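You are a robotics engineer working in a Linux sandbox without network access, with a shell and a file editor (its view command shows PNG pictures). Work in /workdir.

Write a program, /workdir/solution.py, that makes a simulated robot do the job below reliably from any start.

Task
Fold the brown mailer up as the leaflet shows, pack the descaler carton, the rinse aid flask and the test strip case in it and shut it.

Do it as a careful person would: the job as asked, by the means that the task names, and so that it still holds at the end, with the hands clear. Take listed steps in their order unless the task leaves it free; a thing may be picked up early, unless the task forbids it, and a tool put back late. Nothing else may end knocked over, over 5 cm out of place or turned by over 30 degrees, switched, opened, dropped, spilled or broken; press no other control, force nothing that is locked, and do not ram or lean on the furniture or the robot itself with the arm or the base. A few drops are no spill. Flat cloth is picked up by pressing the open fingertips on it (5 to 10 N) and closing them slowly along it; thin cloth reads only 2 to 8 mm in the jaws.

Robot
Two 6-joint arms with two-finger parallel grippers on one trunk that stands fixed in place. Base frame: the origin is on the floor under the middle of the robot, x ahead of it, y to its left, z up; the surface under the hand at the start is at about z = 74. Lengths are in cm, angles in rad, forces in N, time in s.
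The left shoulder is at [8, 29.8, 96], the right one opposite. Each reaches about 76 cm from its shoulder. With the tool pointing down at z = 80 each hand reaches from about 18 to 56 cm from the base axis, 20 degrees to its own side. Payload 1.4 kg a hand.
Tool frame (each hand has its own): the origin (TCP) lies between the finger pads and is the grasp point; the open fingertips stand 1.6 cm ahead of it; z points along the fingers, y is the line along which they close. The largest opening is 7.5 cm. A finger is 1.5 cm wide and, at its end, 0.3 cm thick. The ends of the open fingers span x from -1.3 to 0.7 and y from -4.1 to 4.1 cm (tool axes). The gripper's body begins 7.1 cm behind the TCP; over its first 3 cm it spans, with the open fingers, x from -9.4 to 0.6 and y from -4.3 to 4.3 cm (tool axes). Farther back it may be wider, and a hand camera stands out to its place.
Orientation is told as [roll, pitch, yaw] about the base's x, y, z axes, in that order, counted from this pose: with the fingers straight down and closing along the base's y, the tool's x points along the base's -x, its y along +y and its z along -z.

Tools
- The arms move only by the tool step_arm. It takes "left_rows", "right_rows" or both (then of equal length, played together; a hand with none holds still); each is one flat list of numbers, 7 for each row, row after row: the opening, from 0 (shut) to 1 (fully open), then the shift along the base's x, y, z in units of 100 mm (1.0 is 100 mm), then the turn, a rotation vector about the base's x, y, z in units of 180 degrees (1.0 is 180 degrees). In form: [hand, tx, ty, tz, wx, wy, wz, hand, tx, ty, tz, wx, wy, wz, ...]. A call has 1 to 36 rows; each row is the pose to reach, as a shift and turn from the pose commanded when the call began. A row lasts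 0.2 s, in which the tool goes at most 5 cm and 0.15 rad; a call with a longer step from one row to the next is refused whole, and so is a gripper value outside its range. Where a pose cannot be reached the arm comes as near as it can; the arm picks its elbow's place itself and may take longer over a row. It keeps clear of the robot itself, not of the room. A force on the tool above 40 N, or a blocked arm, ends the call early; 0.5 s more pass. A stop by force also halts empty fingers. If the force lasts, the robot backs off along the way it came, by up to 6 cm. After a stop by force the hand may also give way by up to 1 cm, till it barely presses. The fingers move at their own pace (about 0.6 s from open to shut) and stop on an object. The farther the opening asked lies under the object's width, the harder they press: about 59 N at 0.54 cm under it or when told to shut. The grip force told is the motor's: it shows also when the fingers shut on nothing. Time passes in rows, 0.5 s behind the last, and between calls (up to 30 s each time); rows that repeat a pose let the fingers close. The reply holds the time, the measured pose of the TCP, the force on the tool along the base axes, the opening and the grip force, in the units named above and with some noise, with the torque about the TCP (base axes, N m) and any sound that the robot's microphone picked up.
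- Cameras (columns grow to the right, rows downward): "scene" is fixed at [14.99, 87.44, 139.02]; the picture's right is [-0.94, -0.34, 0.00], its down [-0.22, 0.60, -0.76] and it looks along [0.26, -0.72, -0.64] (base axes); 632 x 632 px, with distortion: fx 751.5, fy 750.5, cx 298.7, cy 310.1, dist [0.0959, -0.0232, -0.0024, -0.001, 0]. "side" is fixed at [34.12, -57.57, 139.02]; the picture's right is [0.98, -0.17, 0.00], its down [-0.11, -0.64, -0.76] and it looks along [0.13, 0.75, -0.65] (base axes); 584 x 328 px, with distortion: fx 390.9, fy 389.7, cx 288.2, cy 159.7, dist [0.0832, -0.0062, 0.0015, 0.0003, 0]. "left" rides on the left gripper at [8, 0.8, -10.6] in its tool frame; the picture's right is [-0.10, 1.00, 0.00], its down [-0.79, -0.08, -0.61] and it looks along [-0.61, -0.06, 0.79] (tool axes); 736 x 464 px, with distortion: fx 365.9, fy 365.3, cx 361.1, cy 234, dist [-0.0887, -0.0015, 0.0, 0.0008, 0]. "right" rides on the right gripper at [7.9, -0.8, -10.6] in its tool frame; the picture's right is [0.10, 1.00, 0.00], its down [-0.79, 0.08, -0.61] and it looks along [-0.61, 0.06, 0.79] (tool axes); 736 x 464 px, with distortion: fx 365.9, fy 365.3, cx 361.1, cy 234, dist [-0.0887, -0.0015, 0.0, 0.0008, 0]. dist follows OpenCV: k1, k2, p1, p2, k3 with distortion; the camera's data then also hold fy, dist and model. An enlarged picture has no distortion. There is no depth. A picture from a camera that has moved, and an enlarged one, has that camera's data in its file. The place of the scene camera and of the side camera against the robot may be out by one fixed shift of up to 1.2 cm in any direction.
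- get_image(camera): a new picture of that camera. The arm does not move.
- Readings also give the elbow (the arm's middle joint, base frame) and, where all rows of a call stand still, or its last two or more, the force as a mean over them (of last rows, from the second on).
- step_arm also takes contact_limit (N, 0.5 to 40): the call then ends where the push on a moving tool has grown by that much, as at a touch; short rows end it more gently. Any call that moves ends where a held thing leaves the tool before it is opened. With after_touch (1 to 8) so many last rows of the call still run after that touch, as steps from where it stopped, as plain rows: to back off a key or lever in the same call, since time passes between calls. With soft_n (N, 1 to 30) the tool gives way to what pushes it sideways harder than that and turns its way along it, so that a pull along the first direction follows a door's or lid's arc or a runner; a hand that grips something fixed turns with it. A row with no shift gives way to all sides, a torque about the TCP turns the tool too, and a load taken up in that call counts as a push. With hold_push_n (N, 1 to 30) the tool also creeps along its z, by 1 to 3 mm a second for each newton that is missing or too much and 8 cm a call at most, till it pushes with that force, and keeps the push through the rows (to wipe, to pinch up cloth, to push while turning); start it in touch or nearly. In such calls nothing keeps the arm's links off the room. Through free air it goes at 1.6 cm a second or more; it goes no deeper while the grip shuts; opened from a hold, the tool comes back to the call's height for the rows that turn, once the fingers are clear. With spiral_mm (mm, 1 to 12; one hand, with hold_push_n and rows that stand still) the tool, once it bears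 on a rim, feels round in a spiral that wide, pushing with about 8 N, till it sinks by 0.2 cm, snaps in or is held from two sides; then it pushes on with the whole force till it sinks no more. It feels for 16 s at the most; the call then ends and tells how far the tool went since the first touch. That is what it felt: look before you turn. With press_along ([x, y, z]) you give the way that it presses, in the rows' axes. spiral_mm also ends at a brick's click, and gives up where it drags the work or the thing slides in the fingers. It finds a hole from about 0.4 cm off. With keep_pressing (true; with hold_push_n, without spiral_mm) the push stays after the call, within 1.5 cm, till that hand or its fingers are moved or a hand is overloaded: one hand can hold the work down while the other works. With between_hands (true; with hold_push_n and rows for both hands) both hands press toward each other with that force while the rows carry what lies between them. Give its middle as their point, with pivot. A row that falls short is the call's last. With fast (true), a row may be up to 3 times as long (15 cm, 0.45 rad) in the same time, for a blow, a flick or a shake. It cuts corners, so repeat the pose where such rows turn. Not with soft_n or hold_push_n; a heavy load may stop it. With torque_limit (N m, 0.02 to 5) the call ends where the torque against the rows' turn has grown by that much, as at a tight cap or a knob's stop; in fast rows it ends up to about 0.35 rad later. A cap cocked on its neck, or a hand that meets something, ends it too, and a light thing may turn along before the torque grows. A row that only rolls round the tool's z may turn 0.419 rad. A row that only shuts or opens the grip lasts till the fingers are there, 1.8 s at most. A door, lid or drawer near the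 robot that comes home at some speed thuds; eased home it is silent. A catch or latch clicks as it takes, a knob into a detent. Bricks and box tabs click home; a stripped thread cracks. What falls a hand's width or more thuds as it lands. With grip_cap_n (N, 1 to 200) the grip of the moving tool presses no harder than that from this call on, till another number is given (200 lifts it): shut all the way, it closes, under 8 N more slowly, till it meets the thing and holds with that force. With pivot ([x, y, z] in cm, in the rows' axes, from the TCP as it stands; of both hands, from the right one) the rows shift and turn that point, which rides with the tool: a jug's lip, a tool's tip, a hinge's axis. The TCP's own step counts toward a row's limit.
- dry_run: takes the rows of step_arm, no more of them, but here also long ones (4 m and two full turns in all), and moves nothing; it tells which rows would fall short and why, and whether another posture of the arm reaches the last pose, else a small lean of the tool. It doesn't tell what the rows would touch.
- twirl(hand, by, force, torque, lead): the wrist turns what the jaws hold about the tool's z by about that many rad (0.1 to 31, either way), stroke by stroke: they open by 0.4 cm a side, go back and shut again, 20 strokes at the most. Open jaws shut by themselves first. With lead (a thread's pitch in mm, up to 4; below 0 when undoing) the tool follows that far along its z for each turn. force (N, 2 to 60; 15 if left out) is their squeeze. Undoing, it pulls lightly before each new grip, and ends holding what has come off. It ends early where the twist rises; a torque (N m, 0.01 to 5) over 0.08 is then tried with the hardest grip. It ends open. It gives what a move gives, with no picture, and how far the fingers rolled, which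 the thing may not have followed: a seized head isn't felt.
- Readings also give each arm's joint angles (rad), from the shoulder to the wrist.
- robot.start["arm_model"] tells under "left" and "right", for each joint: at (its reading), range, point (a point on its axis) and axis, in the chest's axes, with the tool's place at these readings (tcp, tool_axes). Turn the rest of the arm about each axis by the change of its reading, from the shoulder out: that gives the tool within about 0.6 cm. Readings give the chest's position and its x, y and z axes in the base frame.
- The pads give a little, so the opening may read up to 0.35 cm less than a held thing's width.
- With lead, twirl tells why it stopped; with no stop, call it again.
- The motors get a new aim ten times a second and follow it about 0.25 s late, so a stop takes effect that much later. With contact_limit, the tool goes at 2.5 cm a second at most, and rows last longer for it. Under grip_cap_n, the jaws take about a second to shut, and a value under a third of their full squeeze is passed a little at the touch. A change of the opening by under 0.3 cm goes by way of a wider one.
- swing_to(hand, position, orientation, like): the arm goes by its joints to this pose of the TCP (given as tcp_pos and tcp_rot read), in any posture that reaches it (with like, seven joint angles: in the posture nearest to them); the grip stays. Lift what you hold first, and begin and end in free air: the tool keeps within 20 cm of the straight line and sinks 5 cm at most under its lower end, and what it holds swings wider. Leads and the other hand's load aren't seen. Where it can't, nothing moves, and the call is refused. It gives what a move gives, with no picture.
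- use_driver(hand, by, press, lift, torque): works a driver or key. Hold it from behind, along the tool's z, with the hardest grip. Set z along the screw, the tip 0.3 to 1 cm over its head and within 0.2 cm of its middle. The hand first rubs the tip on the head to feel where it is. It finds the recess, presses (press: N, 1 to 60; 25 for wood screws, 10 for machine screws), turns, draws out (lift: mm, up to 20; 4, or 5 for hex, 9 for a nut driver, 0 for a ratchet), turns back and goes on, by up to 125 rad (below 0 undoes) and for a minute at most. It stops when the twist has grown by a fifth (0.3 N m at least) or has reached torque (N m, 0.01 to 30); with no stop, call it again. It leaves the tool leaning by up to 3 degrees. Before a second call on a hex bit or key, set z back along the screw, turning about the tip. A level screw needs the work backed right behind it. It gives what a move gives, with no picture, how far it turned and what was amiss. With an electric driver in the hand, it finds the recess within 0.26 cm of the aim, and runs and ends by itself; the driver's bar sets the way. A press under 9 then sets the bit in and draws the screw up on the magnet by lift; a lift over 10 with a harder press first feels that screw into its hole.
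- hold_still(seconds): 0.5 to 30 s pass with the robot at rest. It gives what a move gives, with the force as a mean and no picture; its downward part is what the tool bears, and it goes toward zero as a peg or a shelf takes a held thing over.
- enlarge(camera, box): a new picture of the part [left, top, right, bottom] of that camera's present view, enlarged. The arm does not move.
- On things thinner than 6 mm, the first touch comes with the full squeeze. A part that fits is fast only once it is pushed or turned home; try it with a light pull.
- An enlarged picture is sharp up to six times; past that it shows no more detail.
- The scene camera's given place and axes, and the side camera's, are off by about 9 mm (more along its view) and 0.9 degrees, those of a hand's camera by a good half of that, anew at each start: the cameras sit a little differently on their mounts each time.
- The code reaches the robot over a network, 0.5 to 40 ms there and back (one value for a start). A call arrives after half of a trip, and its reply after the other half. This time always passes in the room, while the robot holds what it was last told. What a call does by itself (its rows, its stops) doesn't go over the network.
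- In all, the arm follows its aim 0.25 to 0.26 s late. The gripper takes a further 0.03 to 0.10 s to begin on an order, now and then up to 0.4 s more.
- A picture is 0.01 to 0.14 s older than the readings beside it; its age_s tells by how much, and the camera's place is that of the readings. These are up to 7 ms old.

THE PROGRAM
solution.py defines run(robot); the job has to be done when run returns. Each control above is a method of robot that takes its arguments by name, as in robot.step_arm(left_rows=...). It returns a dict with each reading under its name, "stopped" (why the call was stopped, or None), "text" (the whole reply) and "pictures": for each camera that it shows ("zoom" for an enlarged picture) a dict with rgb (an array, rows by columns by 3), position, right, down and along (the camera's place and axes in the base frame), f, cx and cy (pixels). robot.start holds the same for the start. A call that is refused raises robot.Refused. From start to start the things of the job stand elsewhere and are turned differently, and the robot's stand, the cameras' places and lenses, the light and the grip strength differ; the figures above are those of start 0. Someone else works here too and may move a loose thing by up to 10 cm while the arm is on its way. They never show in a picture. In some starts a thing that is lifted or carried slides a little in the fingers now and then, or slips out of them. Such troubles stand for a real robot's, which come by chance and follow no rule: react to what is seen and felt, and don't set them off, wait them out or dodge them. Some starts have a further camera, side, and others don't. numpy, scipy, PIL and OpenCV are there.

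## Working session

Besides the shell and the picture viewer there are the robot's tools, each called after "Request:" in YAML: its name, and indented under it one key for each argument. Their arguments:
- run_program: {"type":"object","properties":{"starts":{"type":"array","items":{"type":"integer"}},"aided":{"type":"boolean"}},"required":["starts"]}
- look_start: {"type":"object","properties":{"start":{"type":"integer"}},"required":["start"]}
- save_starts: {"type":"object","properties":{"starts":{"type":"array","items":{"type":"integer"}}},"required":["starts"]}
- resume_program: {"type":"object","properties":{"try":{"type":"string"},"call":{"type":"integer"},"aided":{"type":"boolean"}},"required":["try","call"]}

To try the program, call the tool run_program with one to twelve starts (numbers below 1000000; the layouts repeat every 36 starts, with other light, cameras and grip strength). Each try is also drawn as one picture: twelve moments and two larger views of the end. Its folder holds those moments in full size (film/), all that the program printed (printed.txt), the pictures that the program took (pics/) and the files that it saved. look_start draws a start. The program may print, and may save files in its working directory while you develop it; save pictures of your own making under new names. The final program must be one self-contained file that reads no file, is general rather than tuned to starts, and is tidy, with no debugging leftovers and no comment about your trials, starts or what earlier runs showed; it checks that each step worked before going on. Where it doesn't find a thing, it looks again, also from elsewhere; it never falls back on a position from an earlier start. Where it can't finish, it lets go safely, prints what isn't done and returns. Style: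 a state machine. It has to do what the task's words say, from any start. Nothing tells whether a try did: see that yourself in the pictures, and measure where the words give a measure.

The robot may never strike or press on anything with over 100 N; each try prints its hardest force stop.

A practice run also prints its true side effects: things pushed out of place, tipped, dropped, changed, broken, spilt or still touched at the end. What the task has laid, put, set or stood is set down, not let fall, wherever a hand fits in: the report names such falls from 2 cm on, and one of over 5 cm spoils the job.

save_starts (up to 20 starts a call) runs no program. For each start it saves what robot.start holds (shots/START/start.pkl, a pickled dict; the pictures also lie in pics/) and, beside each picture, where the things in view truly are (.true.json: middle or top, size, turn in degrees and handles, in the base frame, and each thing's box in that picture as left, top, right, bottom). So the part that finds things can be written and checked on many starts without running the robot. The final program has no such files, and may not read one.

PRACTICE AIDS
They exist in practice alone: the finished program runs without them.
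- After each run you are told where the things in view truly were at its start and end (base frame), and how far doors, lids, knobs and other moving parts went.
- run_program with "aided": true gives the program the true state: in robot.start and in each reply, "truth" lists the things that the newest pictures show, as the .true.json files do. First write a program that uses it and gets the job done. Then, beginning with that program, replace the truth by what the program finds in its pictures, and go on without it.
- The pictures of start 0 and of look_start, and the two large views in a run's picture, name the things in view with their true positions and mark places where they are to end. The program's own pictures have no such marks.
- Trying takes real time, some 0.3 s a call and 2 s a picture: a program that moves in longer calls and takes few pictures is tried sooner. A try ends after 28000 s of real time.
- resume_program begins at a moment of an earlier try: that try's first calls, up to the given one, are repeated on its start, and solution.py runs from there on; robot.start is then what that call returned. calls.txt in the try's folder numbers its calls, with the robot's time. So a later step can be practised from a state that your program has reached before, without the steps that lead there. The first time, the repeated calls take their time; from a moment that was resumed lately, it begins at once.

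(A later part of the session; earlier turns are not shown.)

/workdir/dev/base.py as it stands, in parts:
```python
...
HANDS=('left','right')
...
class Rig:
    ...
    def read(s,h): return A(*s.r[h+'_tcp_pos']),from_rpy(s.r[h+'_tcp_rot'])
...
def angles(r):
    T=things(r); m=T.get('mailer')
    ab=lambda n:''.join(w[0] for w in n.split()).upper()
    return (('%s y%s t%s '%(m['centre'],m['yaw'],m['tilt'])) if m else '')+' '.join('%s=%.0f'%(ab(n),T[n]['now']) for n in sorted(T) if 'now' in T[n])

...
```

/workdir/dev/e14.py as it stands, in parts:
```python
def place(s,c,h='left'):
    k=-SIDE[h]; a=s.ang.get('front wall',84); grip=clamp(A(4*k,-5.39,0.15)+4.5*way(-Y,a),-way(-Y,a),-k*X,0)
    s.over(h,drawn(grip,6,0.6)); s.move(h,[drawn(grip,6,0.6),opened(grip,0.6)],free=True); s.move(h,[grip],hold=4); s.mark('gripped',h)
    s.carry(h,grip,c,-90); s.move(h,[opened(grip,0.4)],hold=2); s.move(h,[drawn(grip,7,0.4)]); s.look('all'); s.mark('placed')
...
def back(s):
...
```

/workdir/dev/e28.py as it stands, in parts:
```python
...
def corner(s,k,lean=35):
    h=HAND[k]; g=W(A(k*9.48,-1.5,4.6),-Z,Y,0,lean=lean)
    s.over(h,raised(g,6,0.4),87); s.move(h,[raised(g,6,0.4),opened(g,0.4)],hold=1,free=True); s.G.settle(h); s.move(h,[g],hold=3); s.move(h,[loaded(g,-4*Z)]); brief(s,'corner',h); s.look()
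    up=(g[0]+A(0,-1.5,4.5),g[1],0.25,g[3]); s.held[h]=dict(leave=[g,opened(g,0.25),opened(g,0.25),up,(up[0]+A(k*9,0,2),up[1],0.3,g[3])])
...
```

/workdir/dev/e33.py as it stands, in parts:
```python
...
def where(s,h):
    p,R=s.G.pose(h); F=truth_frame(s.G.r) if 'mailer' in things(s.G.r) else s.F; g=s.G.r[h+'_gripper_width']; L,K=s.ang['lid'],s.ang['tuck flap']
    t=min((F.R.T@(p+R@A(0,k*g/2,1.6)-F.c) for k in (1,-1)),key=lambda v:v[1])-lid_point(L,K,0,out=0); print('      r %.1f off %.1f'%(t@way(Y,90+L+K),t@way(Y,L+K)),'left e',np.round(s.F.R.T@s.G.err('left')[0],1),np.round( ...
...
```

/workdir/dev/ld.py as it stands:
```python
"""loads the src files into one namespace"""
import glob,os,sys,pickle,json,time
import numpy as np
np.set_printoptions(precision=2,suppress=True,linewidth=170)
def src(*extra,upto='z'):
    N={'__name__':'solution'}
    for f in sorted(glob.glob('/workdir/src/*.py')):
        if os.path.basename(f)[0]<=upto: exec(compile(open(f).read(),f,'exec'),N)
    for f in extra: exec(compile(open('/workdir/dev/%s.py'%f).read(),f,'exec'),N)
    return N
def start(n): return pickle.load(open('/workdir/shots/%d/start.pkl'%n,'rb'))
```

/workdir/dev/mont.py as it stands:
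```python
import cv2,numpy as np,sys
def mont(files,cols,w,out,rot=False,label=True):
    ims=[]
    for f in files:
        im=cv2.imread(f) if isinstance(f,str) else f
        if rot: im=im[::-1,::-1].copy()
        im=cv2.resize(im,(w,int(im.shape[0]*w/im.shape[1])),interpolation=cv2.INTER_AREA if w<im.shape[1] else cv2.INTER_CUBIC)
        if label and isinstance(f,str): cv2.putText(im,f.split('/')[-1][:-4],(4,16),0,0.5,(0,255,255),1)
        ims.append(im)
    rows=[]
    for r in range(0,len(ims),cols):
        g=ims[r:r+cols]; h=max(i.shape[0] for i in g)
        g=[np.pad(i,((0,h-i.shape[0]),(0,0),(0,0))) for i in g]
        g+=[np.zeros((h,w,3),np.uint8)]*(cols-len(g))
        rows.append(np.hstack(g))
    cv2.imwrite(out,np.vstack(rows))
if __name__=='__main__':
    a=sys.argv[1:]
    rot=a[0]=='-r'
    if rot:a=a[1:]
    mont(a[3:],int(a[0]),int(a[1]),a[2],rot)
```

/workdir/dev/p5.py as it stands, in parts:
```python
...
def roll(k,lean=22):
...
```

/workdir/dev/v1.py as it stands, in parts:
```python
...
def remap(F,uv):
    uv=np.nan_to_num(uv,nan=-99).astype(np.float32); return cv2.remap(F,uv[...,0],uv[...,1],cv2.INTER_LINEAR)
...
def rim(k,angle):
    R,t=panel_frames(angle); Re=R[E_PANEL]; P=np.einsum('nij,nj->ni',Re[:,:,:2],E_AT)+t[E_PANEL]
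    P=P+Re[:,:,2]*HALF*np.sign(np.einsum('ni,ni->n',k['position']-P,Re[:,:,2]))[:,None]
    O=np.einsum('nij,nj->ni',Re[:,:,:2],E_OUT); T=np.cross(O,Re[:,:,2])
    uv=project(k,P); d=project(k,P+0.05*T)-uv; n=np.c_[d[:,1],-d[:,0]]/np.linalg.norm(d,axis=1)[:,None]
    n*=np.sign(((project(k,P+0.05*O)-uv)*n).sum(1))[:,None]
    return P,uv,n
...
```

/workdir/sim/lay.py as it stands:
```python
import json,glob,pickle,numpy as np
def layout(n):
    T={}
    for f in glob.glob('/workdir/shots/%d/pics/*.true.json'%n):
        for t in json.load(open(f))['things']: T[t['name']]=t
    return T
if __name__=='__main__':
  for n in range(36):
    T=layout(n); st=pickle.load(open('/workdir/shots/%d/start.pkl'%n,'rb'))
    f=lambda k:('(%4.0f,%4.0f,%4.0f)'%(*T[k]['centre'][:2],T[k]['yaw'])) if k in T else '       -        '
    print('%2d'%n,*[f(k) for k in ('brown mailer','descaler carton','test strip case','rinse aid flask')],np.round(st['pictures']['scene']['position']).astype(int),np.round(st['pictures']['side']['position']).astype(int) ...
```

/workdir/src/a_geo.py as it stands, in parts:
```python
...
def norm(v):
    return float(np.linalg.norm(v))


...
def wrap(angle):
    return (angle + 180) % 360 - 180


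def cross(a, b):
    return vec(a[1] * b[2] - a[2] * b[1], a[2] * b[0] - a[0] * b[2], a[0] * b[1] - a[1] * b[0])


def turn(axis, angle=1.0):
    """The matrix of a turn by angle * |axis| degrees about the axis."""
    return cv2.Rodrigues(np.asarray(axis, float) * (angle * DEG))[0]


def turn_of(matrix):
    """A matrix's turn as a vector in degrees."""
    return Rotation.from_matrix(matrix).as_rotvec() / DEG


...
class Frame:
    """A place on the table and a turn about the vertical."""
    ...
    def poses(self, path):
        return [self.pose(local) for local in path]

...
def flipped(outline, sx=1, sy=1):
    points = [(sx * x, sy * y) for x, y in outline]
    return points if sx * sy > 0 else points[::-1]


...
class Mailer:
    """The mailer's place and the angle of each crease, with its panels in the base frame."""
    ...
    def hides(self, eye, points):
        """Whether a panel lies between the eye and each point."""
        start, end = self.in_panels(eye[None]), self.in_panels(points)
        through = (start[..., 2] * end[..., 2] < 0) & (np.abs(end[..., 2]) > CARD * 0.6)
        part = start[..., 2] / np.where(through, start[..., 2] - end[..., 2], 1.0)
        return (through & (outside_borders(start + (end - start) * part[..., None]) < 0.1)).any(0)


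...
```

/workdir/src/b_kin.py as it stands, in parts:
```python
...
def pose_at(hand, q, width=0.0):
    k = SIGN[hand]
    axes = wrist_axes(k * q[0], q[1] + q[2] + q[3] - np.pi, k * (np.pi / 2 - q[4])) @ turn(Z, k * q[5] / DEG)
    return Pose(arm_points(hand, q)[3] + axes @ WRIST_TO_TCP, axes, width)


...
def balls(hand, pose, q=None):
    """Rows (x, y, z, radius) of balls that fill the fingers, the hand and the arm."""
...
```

```bash
cd /workdir/src; cat > c_eye.py <<'E'
# -------------------------------------------------------------------- vision

# Colours as log(R/B) and log(R/G), relative to neutral grey.
CARD_COLOUR = vec(0.43, 0.17)
FINGER_PARTS = (
    np.array([(0.6, 0, 1.6), (-0.6, 0, 1.6), (0.6, 0.3, 1.6), (-1.75, 0, 0.3), (0.6, 0.88, -1.15), (-3.05, 0, -1.15)]),
    np.array([(0.6, 0, -1.15), (0.6, 0.88, -1.15), (-3.05, 0, -1.15), (-4.9, 0, -3.2), (0.6, 2.6, -4.3),
              (0.6, 2.85, -5.8), (0.6, 0, -6.8), (-9.5, 0, -5.25)]))
CARRIAGE = np.array([(x, y, z) for x in (0.8, -9) for y in (-6.5, 6.5) for z in (-5.6, -8)])


def nominal_mount(hand):
    """The place and the axes (right, down, along) of a hand's camera in the tool frame."""
    aside = turn(Z, -5.6 * SIGN[hand])
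    return aside @ vec(8, 0, -10.61), aside @ np.array([(0, 1, 0), (-0.7907, 0, -0.6122), (-0.6122, 0, 0.7907)]).T


def lookup(image, pixels):
    """The image's values at pixels given as rows by columns by 2; zero outside it."""
    pixels = np.nan_to_num(pixels, nan=-99).astype(np.float32)
    return cv2.remap(image, pixels[..., 0], pixels[..., 1], cv2.INTER_LINEAR)


def neutral_colour(chroma):
    """The colour cast: the chroma that is common by itself and with the card's colour added."""
    counts = np.histogram2d(*chroma[::4, ::4].reshape(-1, 2).T, bins=(120, 70), range=((-0.4, 0.8), (-0.3, 0.4)))[0]
    counts = np.sqrt(cv2.GaussianBlur(counts, (0, 0), 1.5))
    paired = counts[:77, :53] + counts[43:, 17:]
    return (np.array(np.unravel_index(paired.argmax(), paired.shape)) + 0.5) / 100 - (0.4, 0.3)


class View:
    """A picture without distortion or colour cast, and the pose of its camera."""

    def __init__(self, picture):
        rows, columns = picture['rgb'].shape[:2]
        self.place = np.asarray(picture['position'], float)
        self.axes = np.array([picture['right'], picture['down'], picture['along']], float).T
        self.f, self.centre = picture['f'], vec(picture['cx'] + 24, picture['cy'] + 24)
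        lens = np.array([(self.f, 0, picture['cx']), (0, picture.get('fy', self.f), picture['cy']), (0, 0, 1)])
        plain = np.array([(self.f, 0, self.centre[0]), (0, self.f, self.centre[1]), (0, 0, 1)])
        maps = cv2.initUndistortRectifyMap(lens, np.asarray(picture.get('dist', np.zeros(5)), float), None, plain,
                                           (columns + 48, rows + 48), cv2.CV_32FC1)
        self.inside = (maps[0] > 1) & (maps[0] < columns - 2) & (maps[1] > 1) & (maps[1] < rows - 2)
        rgb = cv2.remap(picture['rgb'].astype(np.float32), *maps, cv2.INTER_LINEAR, borderMode=cv2.BORDER_REPLICATE)
        logs = np.log(cv2.GaussianBlur(rgb, (0, 0), 0.7) + 12)
        self.light = logs.mean(2)
        chroma = logs[..., :1] - logs[..., :0:-1]
        self.chroma = chroma - neutral_colour(chroma).astype(np.float32)
        warmth = self.chroma @ (CARD_COLOUR / (CARD_COLOUR @ CARD_COLOUR)).astype(np.float32)
        tint = np.abs(self.chroma[..., 1] - 0.39 * self.chroma[..., 0])
        self.card = np.clip(warmth / 0.9, 0, 1) * np.clip(3 - tint / 0.05, 0, 1) * np.clip(6 - 3 * warmth, 0, 1)
        self.clear = self.inside.astype(np.float32)

    def pixels(self, points):
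        local = (points - self.place) @ self.axes
        depth = np.where(local[..., 2:] > 1, local[..., 2:], np.nan)
        return self.centre + self.f * local[..., :2] / depth

    def pixel_rates(self, points, normals):
        """How far a pixel moves along its normal for each cm that its point moves along x, y and z."""
        local = (points - self.place) @ self.axes
        rates = np.c_[normals, -(normals * local[:, :2]).sum(1) / local[:, 2]] * self.f / local[:, 2:]
        return rates @ self.axes.T

    def on_level(self, pixels, height):
        rays = np.c_[(pixels - self.centre) / self.f, np.ones(len(pixels))] @ self.axes.T
        return self.place + rays * (height - self.place[2]) / rays[:, 2:]

    def paint(self, canvas, corners, value=1, shrink=1):
        """Fills the picture of a convex body's corners, cut off close before the camera."""
        local = (corners - self.place) @ self.axes
        near = local[:, 2] < 2
        if near.all():
            return
        if near.any():
            cuts = [a + (b - a) * (2 - a[2]) / (b[2] - a[2]) for a in local[near] for b in local[~near]]
            local = np.vstack([local[~near], cuts])
        pixels = (self.centre + self.f * local[:, :2] / local[:, 2:] + 0.5) / shrink - 0.5
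        cv2.fillConvexPoly(canvas, cv2.convexHull((pixels * 8).astype(np.int32)), value, shift=3)

    def mask_robot(self, own, poses, joints, slack):
        """Marks where the hands and arms may hide the table; `own` is the hand that bears the camera."""
        hidden = np.zeros(self.card.shape, np.uint8)
        for hand, pose in poses.items():
            parts = [(part + (0, pose.width / 2, 0)) * (1, k, 1) for part in FINGER_PARTS for k in (1, -1)]
            for part in parts + [CARRIAGE]:
                self.paint(hidden, pose.place + part @ pose.axes.T)
            if hand != own:
                for ball in balls(hand, pose, joints[hand])[FINGERS:]:
                    self.paint(hidden, ball[:3] + (ball[3] + 0.8) * BALL_CORNERS)
        hidden = cv2.dilate(hidden, cv2.getStructuringElement(cv2.MORPH_ELLIPSE, (2 * slack + 1,) * 2))
        self.clear = (self.inside & (hidden == 0)).astype(np.float32)

    def evidence(self):
        """From +1 where the picture shows card to -1 where it surely shows none."""
        signed = 2 * self.card - 1
        return np.where(self.clear > 0, signed, np.maximum(signed, 0) * self.inside)


BALL_CORNERS = np.array([corner / norm(corner) for corner in np.array(list(product((-1, 0, 1), repeat=3))) if corner.any()])
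CELL = 0.7
GRID = np.stack([*np.meshgrid(np.arange(0, 95, CELL), np.arange(-70, 70, CELL)), np.full((200, 136), TABLE)], -1)


def find_blank(views):
    """The flat blank's frame, and the share of its outline that the views bear out."""
    evidence = sum(lookup(view.evidence(), view.pixels(GRID)) for view in views)
    evidence = np.clip(evidence, -1, 1)
    best = (-np.inf, None)
    for yaw in range(-180, 180, 4):
        shape = np.zeros((101, 101), np.uint8)
        for outline in OUTLINES:
            corners = outline @ turn(Z, yaw)[:2, :2].T / CELL + 50
            cv2.fillConvexPoly(shape, (corners * 8).astype(np.int32), 1, shift=3)
        rim = cv2.dilate(shape, np.ones((9, 9))) - shape
        score = cv2.filter2D(evidence, -1, (shape - 0.7 * rim).astype(np.float32), borderType=cv2.BORDER_CONSTANT)
        score /= shape.sum() + 0.7 * rim.sum()
        cell = np.unravel_index(score.argmax(), score.shape)
        if score[cell] > best[0]:
            best = (score[cell], Frame(*GRID[cell][:2], yaw))
    return best[1], best[0]


def edge_samples(spacing=0.5):
    """Points on the panels' cut edges, creases and slots: panel, place, outward direction, and 1 for a crease."""
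    rows = []

    def add(i, outline, kind_of):
        for a, b in zip(outline, np.roll(outline, -1, axis=0)):
            count = max(1, int(norm(b - a) / spacing))
            outward = (b - a)[::-1] * (1, -1) / norm(b - a)
            for part in (np.arange(count) + 0.5) / count:
                point = a + (b - a) * part
                if kind_of(point, outward) is not None:
                    rows.append((i, *point, *outward, kind_of(point, outward)))

    for i, name in enumerate(NAMES):
        def kind_of(point, outward):
            beyond = BORDERS[..., :2] @ (point + 0.05 * outward) + BORDERS[..., 2]
            touching = np.flatnonzero(beyond.max(1) < 0)
            notch = name == 'front' and abs(point[0]) < 1.2 and outward[1] < 0
            tab = name.endswith('inner') and abs(point[0]) > 24 and 1.5 < abs(point[1]) < 4.1
            if notch or tab or any(PARENT[j] == i for j in touching):
                return None
            return int(PARENT[i] in touching)
        add(i, OUTLINES[i], kind_of)
    for sx, sy in product((1, -1), repeat=2):
        add(0, np.array(flipped([(9.1, 1.7), (9.1, 3.95), (9.55, 3.95), (9.55, 1.7)], sx, sy)), lambda *_: 0)
    rows = np.array(rows)
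    return rows[:, 0].astype(int), rows[:, 1:3], rows[:, 3:5], rows[:, 5] > 0


EDGE_PANEL, EDGE_PLACE, EDGE_OUTWARD, EDGE_IS_CREASE = edge_samples()


def silhouette(view, mailer, shrink):
    canvas = np.zeros((view.card.shape[0] // shrink, view.card.shape[1] // shrink), np.uint8)
    for i in range(len(NAMES)):
        view.paint(canvas, mailer.corners(i), shrink=shrink)
    return canvas


class Edges:
    """The mailer's edges that a view should show: their points, pixels and outward normals."""

    def __init__(self, view, mailer):
        chosen = np.flatnonzero(~EDGE_IS_CREASE | (np.abs(mailer.angles[EDGE_PANEL]) > 28))
        panel, axes = EDGE_PANEL[chosen], mailer.axes[EDGE_PANEL[chosen]]
        points = mailer.origins[panel] + np.einsum('nij,nj->ni', axes[..., :2], EDGE_PLACE[chosen])
        outward = np.einsum('nij,nj->ni', axes[..., :2], EDGE_OUTWARD[chosen])
        sight = points - view.place
        sight /= np.linalg.norm(sight, axis=1)[:, None]
        across = np.cross(np.cross(outward, axes[..., 2]), sight)
        breadth = np.linalg.norm(across, axis=1)
        across *= (np.sign((across * outward).sum(1) + 1e-9) / (breadth + 1e-9))[:, None]
        crease = EDGE_IS_CREASE[chosen]
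        points = points + across * (CARD / 2 * np.abs((across * axes[..., 2]).sum(1)))[:, None]
        pixels = view.pixels(points)
        seen = (breadth > 0.3) & (lookup(view.clear, pixels[None])[0] > 0.99)
        seen[seen] = ~mailer.hides(view.place, points[seen] - 0.35 * sight[seen])
        self.panel, self.points, self.pixels, self.crease = panel[seen], points[seen], pixels[seen], crease[seen]
        normals = across[seen] @ view.axes
        normals = normals[:, :2] - (self.pixels - view.centre) / view.f * normals[:, 2:] * 0
        self.normals = normals / np.linalg.norm(normals, axis=1)[:, None]
        self.length = np.minimum(0.5 * breadth[seen] * view.f / np.linalg.norm(self.points - view.place, axis=1), 10)
        self.free = np.zeros(len(self.panel), bool)
        if seen.any():
            beside = lookup(silhouette(view, mailer, 1), (self.pixels + 4 * self.normals)[None])[0]
            self.free = (beside == 0) | (self.panel == 0) & (np.abs(EDGE_PLACE[chosen][seen, 0]) < 9.6)

    def strength(self, view, reach):
        """How much the picture looks like each edge at the offsets -reach .. reach along its normal."""
        line = self.pixels[:, None] + self.normals[:, None] * np.arange(-reach - 2, reach + 3)[None, :, None]
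        card, light, clear = (lookup(image, line) for image in (view.card, view.light, view.clear))
        fall = (card[:, :-4] + card[:, 1:-3] - card[:, 3:-1] - card[:, 4:]) / 2
        step = np.abs(light[:, 1:-3] - light[:, 3:-1]) / 0.3 * np.minimum(card[:, :-4], card[:, 4:])
        within = np.maximum(np.minimum(step, 0.5 + 0.1 * step), fall)
        return np.where(self.free[:, None], fall, within) * (np.minimum(clear[:, :-4], clear[:, 4:]) > 0.99)


def peaks(strength, reach):
    """The offset and the height of the best peak in each row, nearer ones preferred."""
    offsets = np.arange(-reach, reach + 1)
    best = np.clip((strength * np.exp(-0.7 * (offsets / reach) ** 2)).argmax(1), 1, 2 * reach - 1)
    before, top, after = (strength[np.arange(len(best)), best + shift] for shift in (-1, 0, 1))
    return offsets[best] + np.clip((before - after) / np.minimum(before - 2 * top + after, -1e-6) / 2, -1, 1), top


def robust_step(rates, offsets, weights, width, prior, current):
    """The change of the unknowns that best explains the offsets, and its information matrix."""
    step = np.zeros(rates.shape[1])
    for scale in np.linspace(1.0, 0.45, 5) * width:
        trust = weights / (1 + ((offsets - rates @ step) / scale) ** 2) ** 2
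        information = rates.T @ (rates * trust[:, None])
        step = np.linalg.solve(information + np.diag(prior), rates.T @ (trust * offsets) - prior * current)
    return step, information


def climb(score, start, steps, rounds):
    """Walks uphill along each unknown in turn, with ever smaller steps."""
    best, top = np.array(start, float), score(start)
    for size in 0.5 ** np.arange(rounds):
        for _ in range(6):
            before = top
            for i, sign in product(np.flatnonzero(steps), (1, -1)):
                trial = best.copy()
                trial[i] += sign * size * steps[i]
                value = score(trial)
                if value > top:
                    best, top = trial, value
            if top == before:
                break
    return best, top


class Fit:
    """The mailer's pose and creases as a view shows them.

    The unknowns are changes to a guess: the mailer's x, y and yaw, the camera's shift
    and its turn about the fingertips, and the angles of the creases.  `spread` tells
    how far each of them may be out.
    """

    def __init__(self, view, guess, spread):
        self.view, self.guess, self.spread = view, guess, np.maximum(spread, 1e-3)
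        self.camera = view.place, view.axes
        self.pivot = view.place + 14 * view.axes[:, 2]
        self.evidence = cv2.resize(view.evidence(), (view.card.shape[1] // 4, view.card.shape[0] // 4),
                                   interpolation=cv2.INTER_AREA)
        self.change = np.zeros(len(spread))
        self.information = np.zeros((len(spread),) * 2)
        self.support, self.share, self.edges, self.met = 0, 0.0, None, None

    def mailer(self, change=None):
        """The mailer with these changes; the view's camera is moved to go with it."""
        change = self.change if change is None else change
        swing = turn(change[6:9])
        self.view.place = self.pivot + swing @ (self.camera[0] - self.pivot) + change[3:6]
        self.view.axes = swing @ self.camera[1]
        frame = Frame(*(self.guess.frame.origin[:2] + change[:2]), self.guess.frame.yaw + change[2])
        return Mailer(frame, self.guess.angles + change[9:])

    def area_score(self, change):
        covered = silhouette(self.view, self.mailer(change), 4)
        return float((self.evidence * covered).sum()) - 2 * np.log1p((change / self.spread) ** 2).sum()

    def full_score(self, change):
        edges = Edges(self.view, self.mailer(change))
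        if not len(edges.panel):
            return self.area_score(change)
        found = np.minimum(edges.strength(self.view, 3).max(1), 0.5) - 0.22
        return self.area_score(change) + float(found @ edges.length)

    def align(self, unknowns, steps, rounds=4):
        sizes = np.zeros(len(self.change))
        sizes[unknowns] = steps
        self.change, score = climb(self.area_score, self.change, sizes, rounds)
        return score

    def scan(self, name, angles):
        """Tries these angles of one crease and keeps the best."""
        trials = np.tile(self.change, (len(angles), 1))
        trials[:, 9 + INDEX[name]] = angles - self.guess[name]
        self.change = max(trials, key=self.full_score)

    def rates(self, mailer, edges):
        """How far each edge moves in the picture, in pixels, with each unknown."""
        per_cm = self.view.pixel_rates(edges.points, edges.normals)
        moment = np.cross(edges.points, per_cm)

        def about(point, axis):
            return (moment - np.cross(point, per_cm)) @ axis * DEG

        columns = [per_cm[:, 0], per_cm[:, 1], about(mailer.frame.origin, Z), *-per_cm.T]
        columns += [-about(self.pivot, axis) for axis in (X, Y, Z)] + [np.zeros(len(per_cm))]
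        for i in range(1, len(NAMES)):
            _, pivot, axis, _ = PANELS[NAMES[i]]
            columns.append(about(mailer.origins[i] + mailer.axes[i] @ pivot, mailer.axes[i] @ axis) * LINEAGE[edges.panel, i])
        return np.array(columns).T

    def refine(self, reaches=(12, 9, 6, 4, 3, 3)):
        for reach in reaches:
            mailer = self.mailer()
            edges = Edges(self.view, mailer)
            if len(edges.panel) < 10:
                return
            offsets, heights = peaks(edges.strength(self.view, reach), reach)
            weights = np.clip(heights / 0.15 - 1, 0, 1) * np.where(edges.free, 0.12, 0.04)
            rates = self.rates(mailer, edges)
            step, self.information = robust_step(rates, offsets, weights, reach * 0.7, self.spread ** -2, self.change)
            self.change = self.change + step
            self.edges, self.met = edges, (weights > 0) & (np.abs(offsets - rates @ step) < 2)
            self.support, self.share = int(self.met.sum()), float(self.met[edges.free].sum() / max(edges.free.sum(), 1))

    def doubt(self):
        """How far each unknown may still be out."""
        return np.sqrt(np.diag(np.linalg.inv(self.information + np.diag(self.spread ** -2))))


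E
cat > /workdir/dev/draw.py <<'E'
def overlay(view,mailer=None,fit=None,gain=1.0):
    L=view.light; c=view.chroma; r=L+(c[...,0]+c[...,1])/3
    im=np.clip((np.exp(np.dstack([r-c[...,0],r-c[...,1],r]))-12)*gain,0,255).astype(np.uint8)
    im[~view.inside]=0; e=cv2.Canny((view.clear*255).astype(np.uint8),50,100)>0; im[e]=(255,128,0)
    if fit is not None: mailer=fit.mailer()
    if mailer is not None:
        E=Edges(view,mailer)
        if len(E.panel):
            off,hi=peaks(E.strength(view,3),3); ok=(hi>0.15)&(abs(off)<2)
            for p,o,f in zip(E.pixels,ok,E.free): cv2.circle(im,tuple((p*16).astype(int)),18,((0,255,0) if f else (255,255,0)) if o else (0,0,255),-1,16,4)
    return im
def label(im,t): cv2.putText(im,t,(5,22),0,0.7,(0,255,255),2); return im
E
cd /workdir; cat > /tmp/a.py <<'E'
from ld import *
from lay import layout
from mont import mont
N=src('draw'); globals().update({k:v for k,v in N.items() if k[0]!='_'})
ims=[]
for n in range(36):
    st=start(n); m=layout(n)['brown mailer']; t=time.time()
    q={h:np.delete(st[h+'_joint angles'],2) for h in HANDS}; P={h:pose_at(h,q[h],7.5) for h in HANDS}
    V={c:View(k) for c,k in st['pictures'].items()}
    for c,v in V.items(): v.mask_robot(c,P,q,25 if c in HANDS else 8)
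    F,sc=find_blank([v for c,v in V.items() if c!='side']); t1=time.time()-t; out=[]
    for h in HANDS:
        f=Fit(V[h],Mailer(F),vec(0,0,0,1.5,1.5,1,3,3,4,*[0]*17)); f.align([3,4,5,8],[1,1,1,3]); f.refine(); out.append('%d %.2f'%(f.support,f.share))
        if n in (1,14,29): ims.append(overlay(V[h],fit=f))
    print(n,F.origin[:2]-m['centre'][:2],wrap(F.yaw-m['yaw']),'%.2f'%sc,out,'%.1f %.1f'%(t1,time.time()-t))
mont(ims,2,784,'view/a.png')
E
sim/run /tmp/a.py
```

```text
0 [ 0.4 -1.4] -2.0 0.90 ['274 0.92', '255 0.92'] 0.3 0.4
1 [ 0.1 -0.1] -2.0 0.81 ['219 0.89', '139 0.94'] 0.3 0.4
2 [ 0.4 -1.2] 1.0 0.87 ['202 0.92', '266 0.97'] 0.3 0.4
3 [ 0.6 -0.3] 3.0 0.83 ['240 0.92', '180 0.93'] 0.3 0.4
4 [1.4 1.5] 0.0 0.90 ['281 0.89', '175 0.83'] 0.3 0.3
5 [ 0.7 -0.3] -2.0 0.82 ['236 0.79', '261 0.83'] 0.3 0.4
6 [0.6 0.4] 0.0 0.92 ['237 0.97', '307 0.92'] 0.3 0.3
7 [ 0.1 -2. ] -1.0 0.83 ['257 0.89', '279 0.92'] 0.3 0.4
8 [ 0.1 -0.6] 0.0 0.88 ['245 0.91', '247 0.97'] 0.3 0.3
9 [1.6 1.4] -1.0 0.79 ['292 0.94', '233 0.94'] 0.3 0.4
10 [ 0.4 -3.2] -1.0 0.87 ['237 0.87', '220 0.94'] 0.3 0.4
11 [1.2 1.4] -2.0 0.88 ['256 0.90', '298 0.95'] 0.3 0.4
12 [0.2 0.8] -3.0 0.86 ['286 0.89', '328 0.96'] 0.3 0.4
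13 [ 0.3 -0.5] 2.0 0.85 ['285 0.90', '190 0.90'] 0.3 0.3
14 [-0.2  2.3] 0.0 0.81 ['289 0.87', '215 0.92'] 0.3 0.4
15 [-0.7  1.8] -1.0 0.88 ['196 0.91', '283 0.98'] 0.3 0.3
16 [0.7 0.4] 3.0 0.84 ['294 0.88', '158 0.91'] 0.3 0.4
17 [ 1.7 -0.5] 0.0 0.89 ['189 0.85', '271 0.92'] 0.3 0.3
18 [ 1.  -0.9] -3.0 0.88 ['275 0.80', '258 0.84'] 0.3 0.4
19 [1.1 0.3] -3.0 0.86 ['93 0.94', '316 0.96'] 0.3 0.4
20 [-1.7  0.7] 3.0 0.86 ['144 0.97', '304 0.91'] 0.3 0.3
21 [ 0.7 -3.1] 1.0 0.85 ['254 0.95', '139 0.91'] 0.3 0.3
22 [ 0.7 -0.4] 1.0 0.86 ['266 0.95', '182 0.86'] 0.3 0.3
23 [0.7 0. ] -2.0 0.84 ['262 0.95', '233 0.88'] 0.3 0.4
24 [1.5 0.7] 2.0 0.76 ['253 0.98', '254 0.96'] 0.3 0.4
25 [1.8 0.6] 0.0 0.83 ['235 0.94', '171 0.92'] 0.3 0.4
26 [ 1.6 -1.6] -1.0 0.88 ['323 0.90', '161 0.88'] 0.3 0.4
27 [ 1.  -0.2] -3.0 0.80 ['297 0.88', '305 0.94'] 0.3 0.4
28 [ 1.6 -1.6] 0.0 0.86 ['312 0.90', '284 0.89'] 0.3 0.4
29 [1.2 1. ] -1.0 0.86 ['302 0.92', '256 0.95'] 0.3 0.4
30 [ 0.9 -1.2] 0.0 0.81 ['166 0.93', '306 0.97'] 0.3 0.4
31 [-0.5 -1.4] -1.0 0.86 ['266 0.95', '244 0.89'] 0.3 0.3
32 [ 1.2 -0.2] -1.0 0.88 ['329 0.95', '278 0.89'] 0.3 0.3
33 [ 0.  -0.5] 1.0 0.83 ['268 0.88', '257 0.95'] 0.3 0.3
34 [0.1 0.2] 2.0 0.77 ['182 0.95', '249 0.89'] 0.3 0.4
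35 [ 1.1 -1.6] 0.0 0.87 ['258 0.86', '300 0.97'] 0.3 0.4
```

View /workdir/view/a.png

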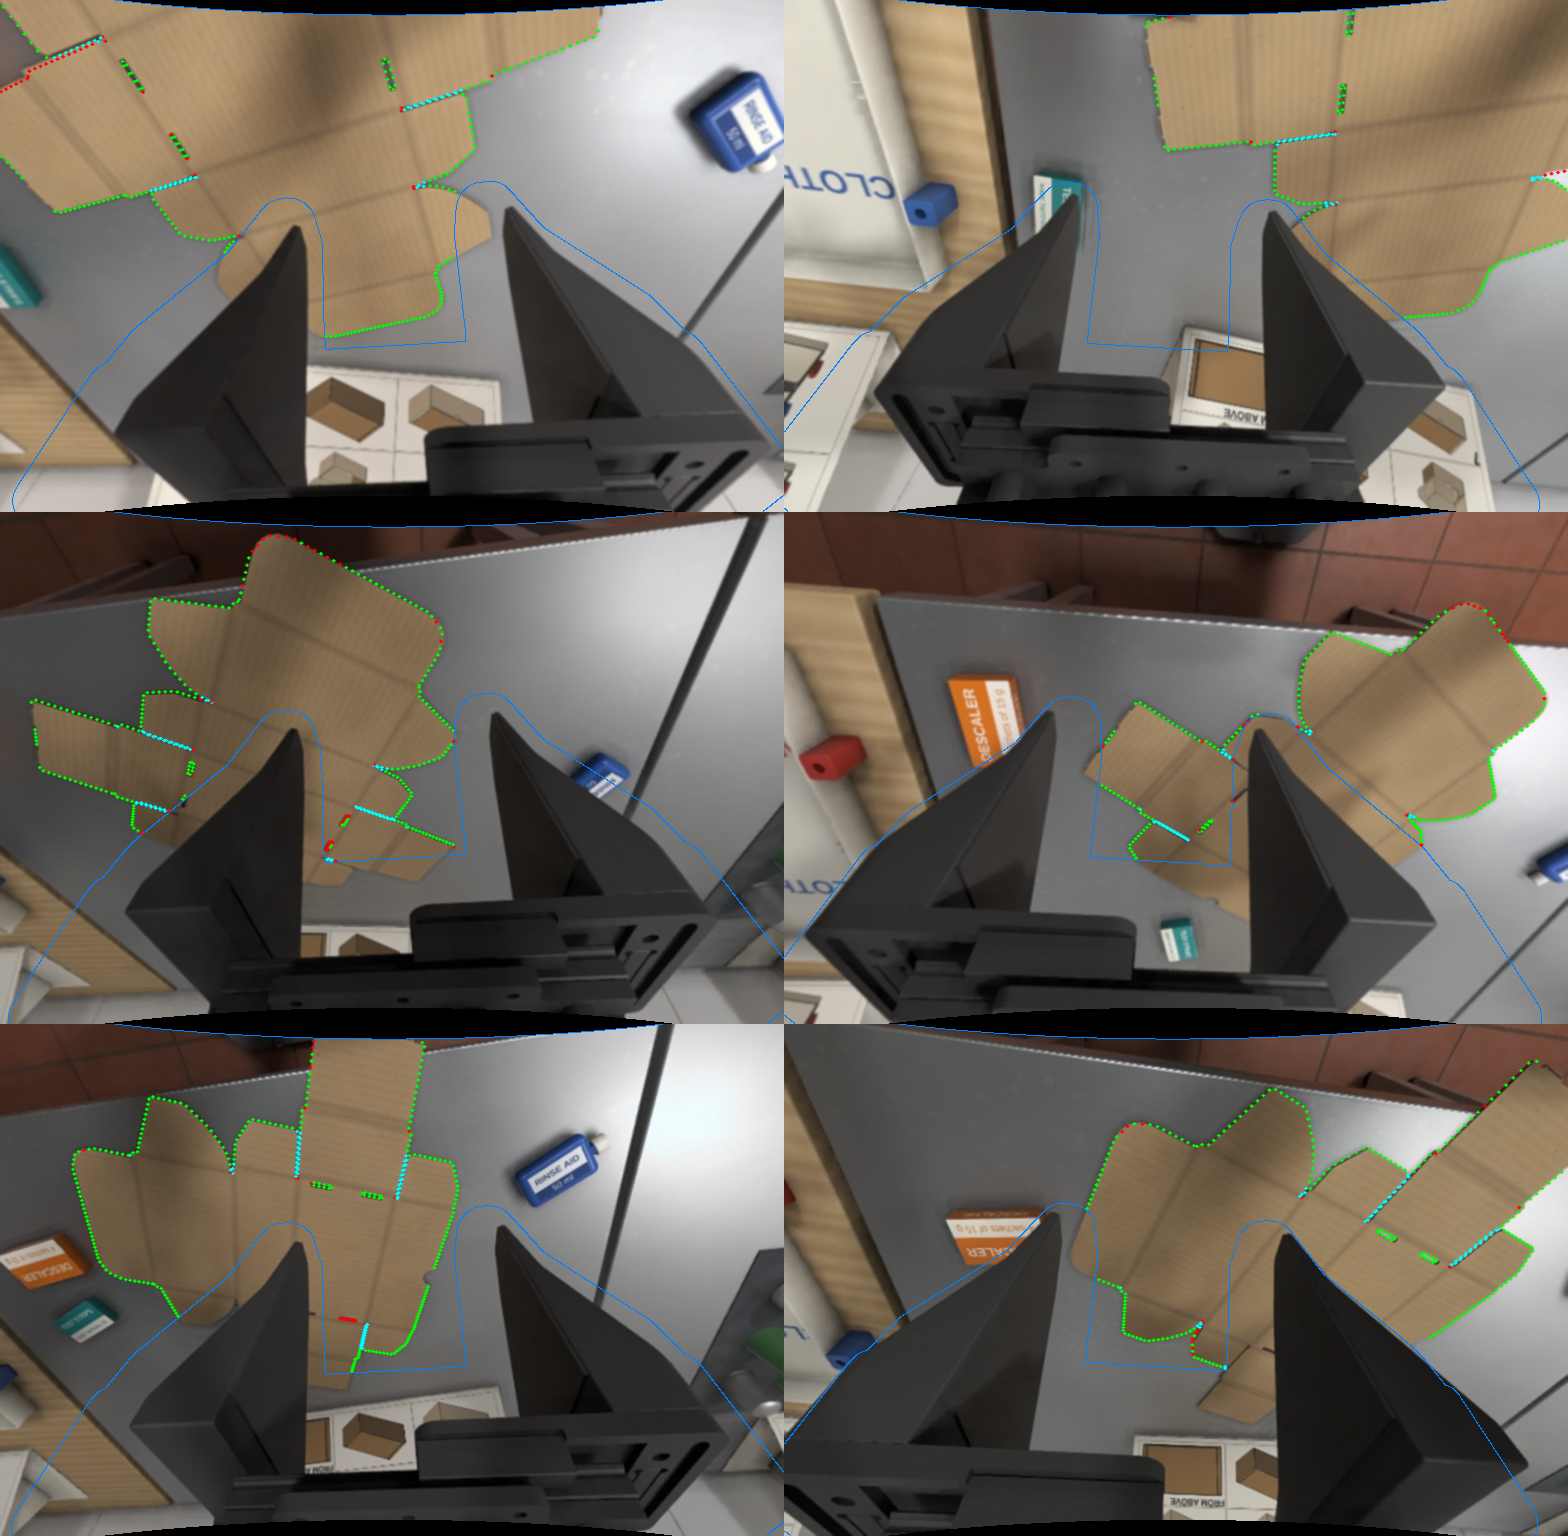

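```bash
cd /workdir/src; python3 - <<'E'
s=open('c_eye.py').read()
s=s.replace("""        normals = across[seen] @ view.axes
        normals = normals[:, :2] - (self.pixels - view.centre) / view.f * normals[:, 2:] * 0
""","""        normals = across[seen] @ view.axes[:, :2]
""")
open('c_eye.py','w').write(s)
E
cat > d_cal.py <<'E'
# --------------------------------------------------------------- calibration

# The outline of a finger as its hand's camera sees it, from the pad's edge over the tip to its back.
FINGER_OUTLINE = np.array([(-4.3, 0, -2.55), (-1.75, 0, 0.3), (-0.75, 0, 1.45), (0.45, 0.0, 1.6), (0.5, 0.28, 1.58),
                           (0.6, 0.88, -1.15), (0.6, 1.85, -3.2)])
MOUNT_SPREAD = vec(0.4, 0.4, 0.4, 0.6, 0.6, 0.6)


def mounted(hand, change):
    place, axes = nominal_mount(hand)
    return place + change[:3], turn(change[3:]) @ axes


def finger_samples():
    """Points on the outlines of both open fingers and the direction of the outline there."""
    points, tangents = [], []
    for k in (1, -1):
        outline = (FINGER_OUTLINE + (0, FULL_WIDTH / 2, 0)) * (1, k, 1)
        for a, b in zip(outline, outline[1:]):
            for part in (np.arange(8) + 0.5) / 8:
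                points.append(a + (b - a) * part)
                tangents.append(k * (b - a))
    return np.array(points), np.array(tangents)


def fit_fingers(hand, views):
    """How the camera sits, judged by where the dark open fingers stand in its pictures; and how surely."""
    view = views[0]
    kept = view.place, view.axes
    light = np.mean([each.light for each in views], axis=0)
    points, tangents = finger_samples()

    def outline(change, reach):
        view.place, view.axes = mounted(hand, change)
        normals = np.cross(points - view.place, tangents) @ view.axes[:, :2]
        normals /= np.linalg.norm(normals, axis=1)[:, None]
        pixels = view.pixels(points)
        line = lookup(light, pixels[:, None] + normals[:, None] * np.arange(-reach - 1, reach + 2)[None, :, None])
        return pixels, normals, line[:, 2:] - line[:, :-2]

    def rates(change, normals):
        per_cm = view.pixel_rates(points, normals)
        return -np.c_[per_cm, np.cross(points - view.place, per_cm) * DEG]

    _, normals, rise = outline(np.zeros(6), 60)
    rise = cv2.blur(cv2.dilate(np.clip(rise, -0.1, 0.2), np.ones((1, 3))), (5, 1))
    sideways = np.arange(-1.5, 1.51, 0.1)
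    shifts = np.array(list(product(sideways, sideways, np.arange(-1.2, 1.21, 0.2)))) @ view.axes.T
    moves = np.clip(np.rint(shifts @ rates(np.zeros(6), normals)[:, :3].T).astype(int) + 60, 0, 120)
    change = np.r_[shifts[rise[np.arange(len(points)), moves].sum(1).argmax()], 0, 0, 0]
    for reach in (8, 5, 4, 3, 3):
        _, normals, rise = outline(change, reach)
        offsets, heights = peaks(rise, reach)
        step, information = robust_step(rates(change, normals), offsets, 0.5 * (heights > 0.05), reach * 0.7,
                                        MOUNT_SPREAD ** -2, change)
        change = change + step
    view.place, view.axes = kept
    return change, information, offsets


def root(information, floor):
    """Weights for residuals with this information, plus noise of the given size in each."""
    covariance = np.linalg.inv(information + 1e-3 * np.eye(len(floor))) + np.diag(floor ** 2)
    return np.linalg.cholesky(np.linalg.inv(covariance)).T


class Calibration:
    """Each joint's zero error and each hand camera's true seat."""

    def __init__(self):
        self.offsets = {hand: np.zeros(6) for hand in HANDS}
        self.mounts = {hand: np.zeros(6) for hand in HANDS}
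        self.sightings = []
        self.fingers = {}

    def camera(self, hand, read_joints):
        pose = pose_at(hand, read_joints + self.offsets[hand])
        place, axes = mounted(hand, self.mounts[hand])
        return pose.place + pose.axes @ place, pose.axes @ axes

    def add(self, hand, read_joints, fit):
        """Keeps where the camera stood against the blank, as the fit found it."""
        frame = fit.mailer().frame
        weights = root(fit.information[3:9, 3:9], vec(0.08, 0.08, 0.08, 0.25, 0.25, 0.25))
        pivot = fit.view.place + 14 * fit.view.axes[:, 2]
        self.sightings.append((hand, read_joints, frame.local(pivot), frame.axes.T @ fit.view.axes, weights))

    def solve(self, frame):
        """Finds the errors that agree best with all sightings; returns the blank's frame."""
        spread = np.r_[5, 5, 10, np.tile(np.r_[[0.7] * 6, MOUNT_SPREAD], 2)]

        def apply(unknowns):
            for hand, part in zip(HANDS, unknowns[3:].reshape(2, 12)):
                self.offsets[hand], self.mounts[hand] = part[:6] * DEG, part[6:]
            return Frame(*(frame.origin[:2] + unknowns[:2]), frame.yaw + unknowns[2])

        def misfit(unknowns):
            blank, parts = apply(unknowns), [unknowns / spread]
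            for hand, joints, pivot, axes, weights in self.sightings:
                place, seen = self.camera(hand, joints)
                error = weights @ np.r_[place + 14 * seen[:, 2] - blank.points(pivot), turn_of(seen @ (blank.axes @ axes).T)]
                parts.append(error / (1 + error @ error / 30) ** 0.4)
            for hand, (mount, information) in self.fingers.items():
                parts.append(root(information, vec(0.03, 0.03, 0.03, 0.1, 0.1, 0.1)) @ (self.mounts[hand] - mount))
            return np.concatenate(parts)

        return apply(least_squares(misfit, np.zeros(len(spread)), max_nfev=15).x)


E
cd /workdir; cat > /tmp/a.py <<'E'
from ld import *
from mont import mont
N=src('draw'); globals().update({k:v for k,v in N.items() if k[0]!='_'})
ims=[]; C={h:[] for h in HANDS}; O=[]
for n in range(36):
    st=start(n)
    for h in HANDS:
        v=View(st['pictures'][h]); c,I,off=fit_fingers(h,[v]); v.place,v.axes=mounted(h,c); p0,a0=nominal_mount(h)
        tip=vec(0,0,1.6); C[h].append(np.r_[c,a0@v.axes.T@(tip-v.place)+p0-tip]); O.append(off)
        if n in (0,3,9,20):
            im=cv2.resize(overlay(v,gain=1.6)[170:400,130:660],None,fx=1.5,fy=1.5,interpolation=cv2.INTER_CUBIC)
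            for p in (v.pixels(finger_samples()[0])-(130,170)+.5)*1.5-.5: cv2.circle(im,tuple((p*16).astype(int)),16,(0,0,255),-1,16,4)
            ims.append(im)
for h in HANDS: print(h,np.mean(C[h],0),np.std(C[h],0))
O=np.array(O); print(np.median(O,0).reshape(2,6,8).round(1)); print(np.median(abs(O),1).round(1))
mont(ims,2,795,'view/a.png')
E
sim/run /tmp/a.py
```

```text
left [-0.13 -0.15  0.07  0.06 -0.03  0.07  0.14  0.18 -0.08] [0.66 0.84 0.4  0.37 0.35 0.41 0.73 0.97 0.44]
right [-0.48 -0.45 -0.1   0.23 -0.22  0.17  0.54  0.52  0.12] [0.57 0.81 0.5  0.42 0.31 0.32 0.63 0.93 0.53]
[[[-0.5  0.9  0.5  0.2 -0.2  0.2  0.1  0.6]
  [ 0.4  0.3 -0.5 -0.9 -0.3 -0.6  0.4 -0.2]
  [-1.  -0.5 -0.3 -1.   0.1 -0.1 -0.2 -0.7]
  [-0.1 -0.   0.  -0.1 -0.2 -0.1 -0.4 -0.4]
  [-0.3 -1.7 -0.1 -0.6 -0.4 -0.1 -0.7  1. ]
  [ 0.2  0.3 -0.6 -0.2 -0.2 -0.9 -0.7  0.2]]

 [[-0.3  0.1  0.2 -0.1  0.2 -0.5  0.2 -0.3]
  [ 0.2 -0.1 -0.1 -0.8 -0.1 -0.5  0.6 -0.2]
  [-0.1  0.4 -0.4 -0.1  0.  -0.1 -0.8 -1. ]
  [ 0.   0.1 -0.  -0.2 -0.2 -0.1  0.2  0.3]
  [-0.6 -0.5 -0.1 -0.3 -0.4 -0.2 -0.3  0.2]
  [-1.  -0.3  0.3  0.2  0.3 -0.1 -0.1  0.2]]]
[1.8 1.2 1.9 1.3 1.7 2.  2.5 2.2 1.5 2.1 1.9 2.1 2.2 2.  2.3 1.8 2.  2.  2.  1.9 2.  2.4 1.6 1.4 2.  1.6 1.8 1.6 2.2 1.9 1.8 2.2 1.9 1.6 2.2 1.9 1.5 2.  2.  1.9 1.6 1.8
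 2.  1.9 2.1 2.  2.  2.  2.1 1.8 1.5 2.  1.9 1.1 2.  1.7 2.  2.5 1.9 1.7 2.4 1.9 2.5 2.5 1.7 1.9 2.3 2.  1.7 2.  2.4 1.7]
```

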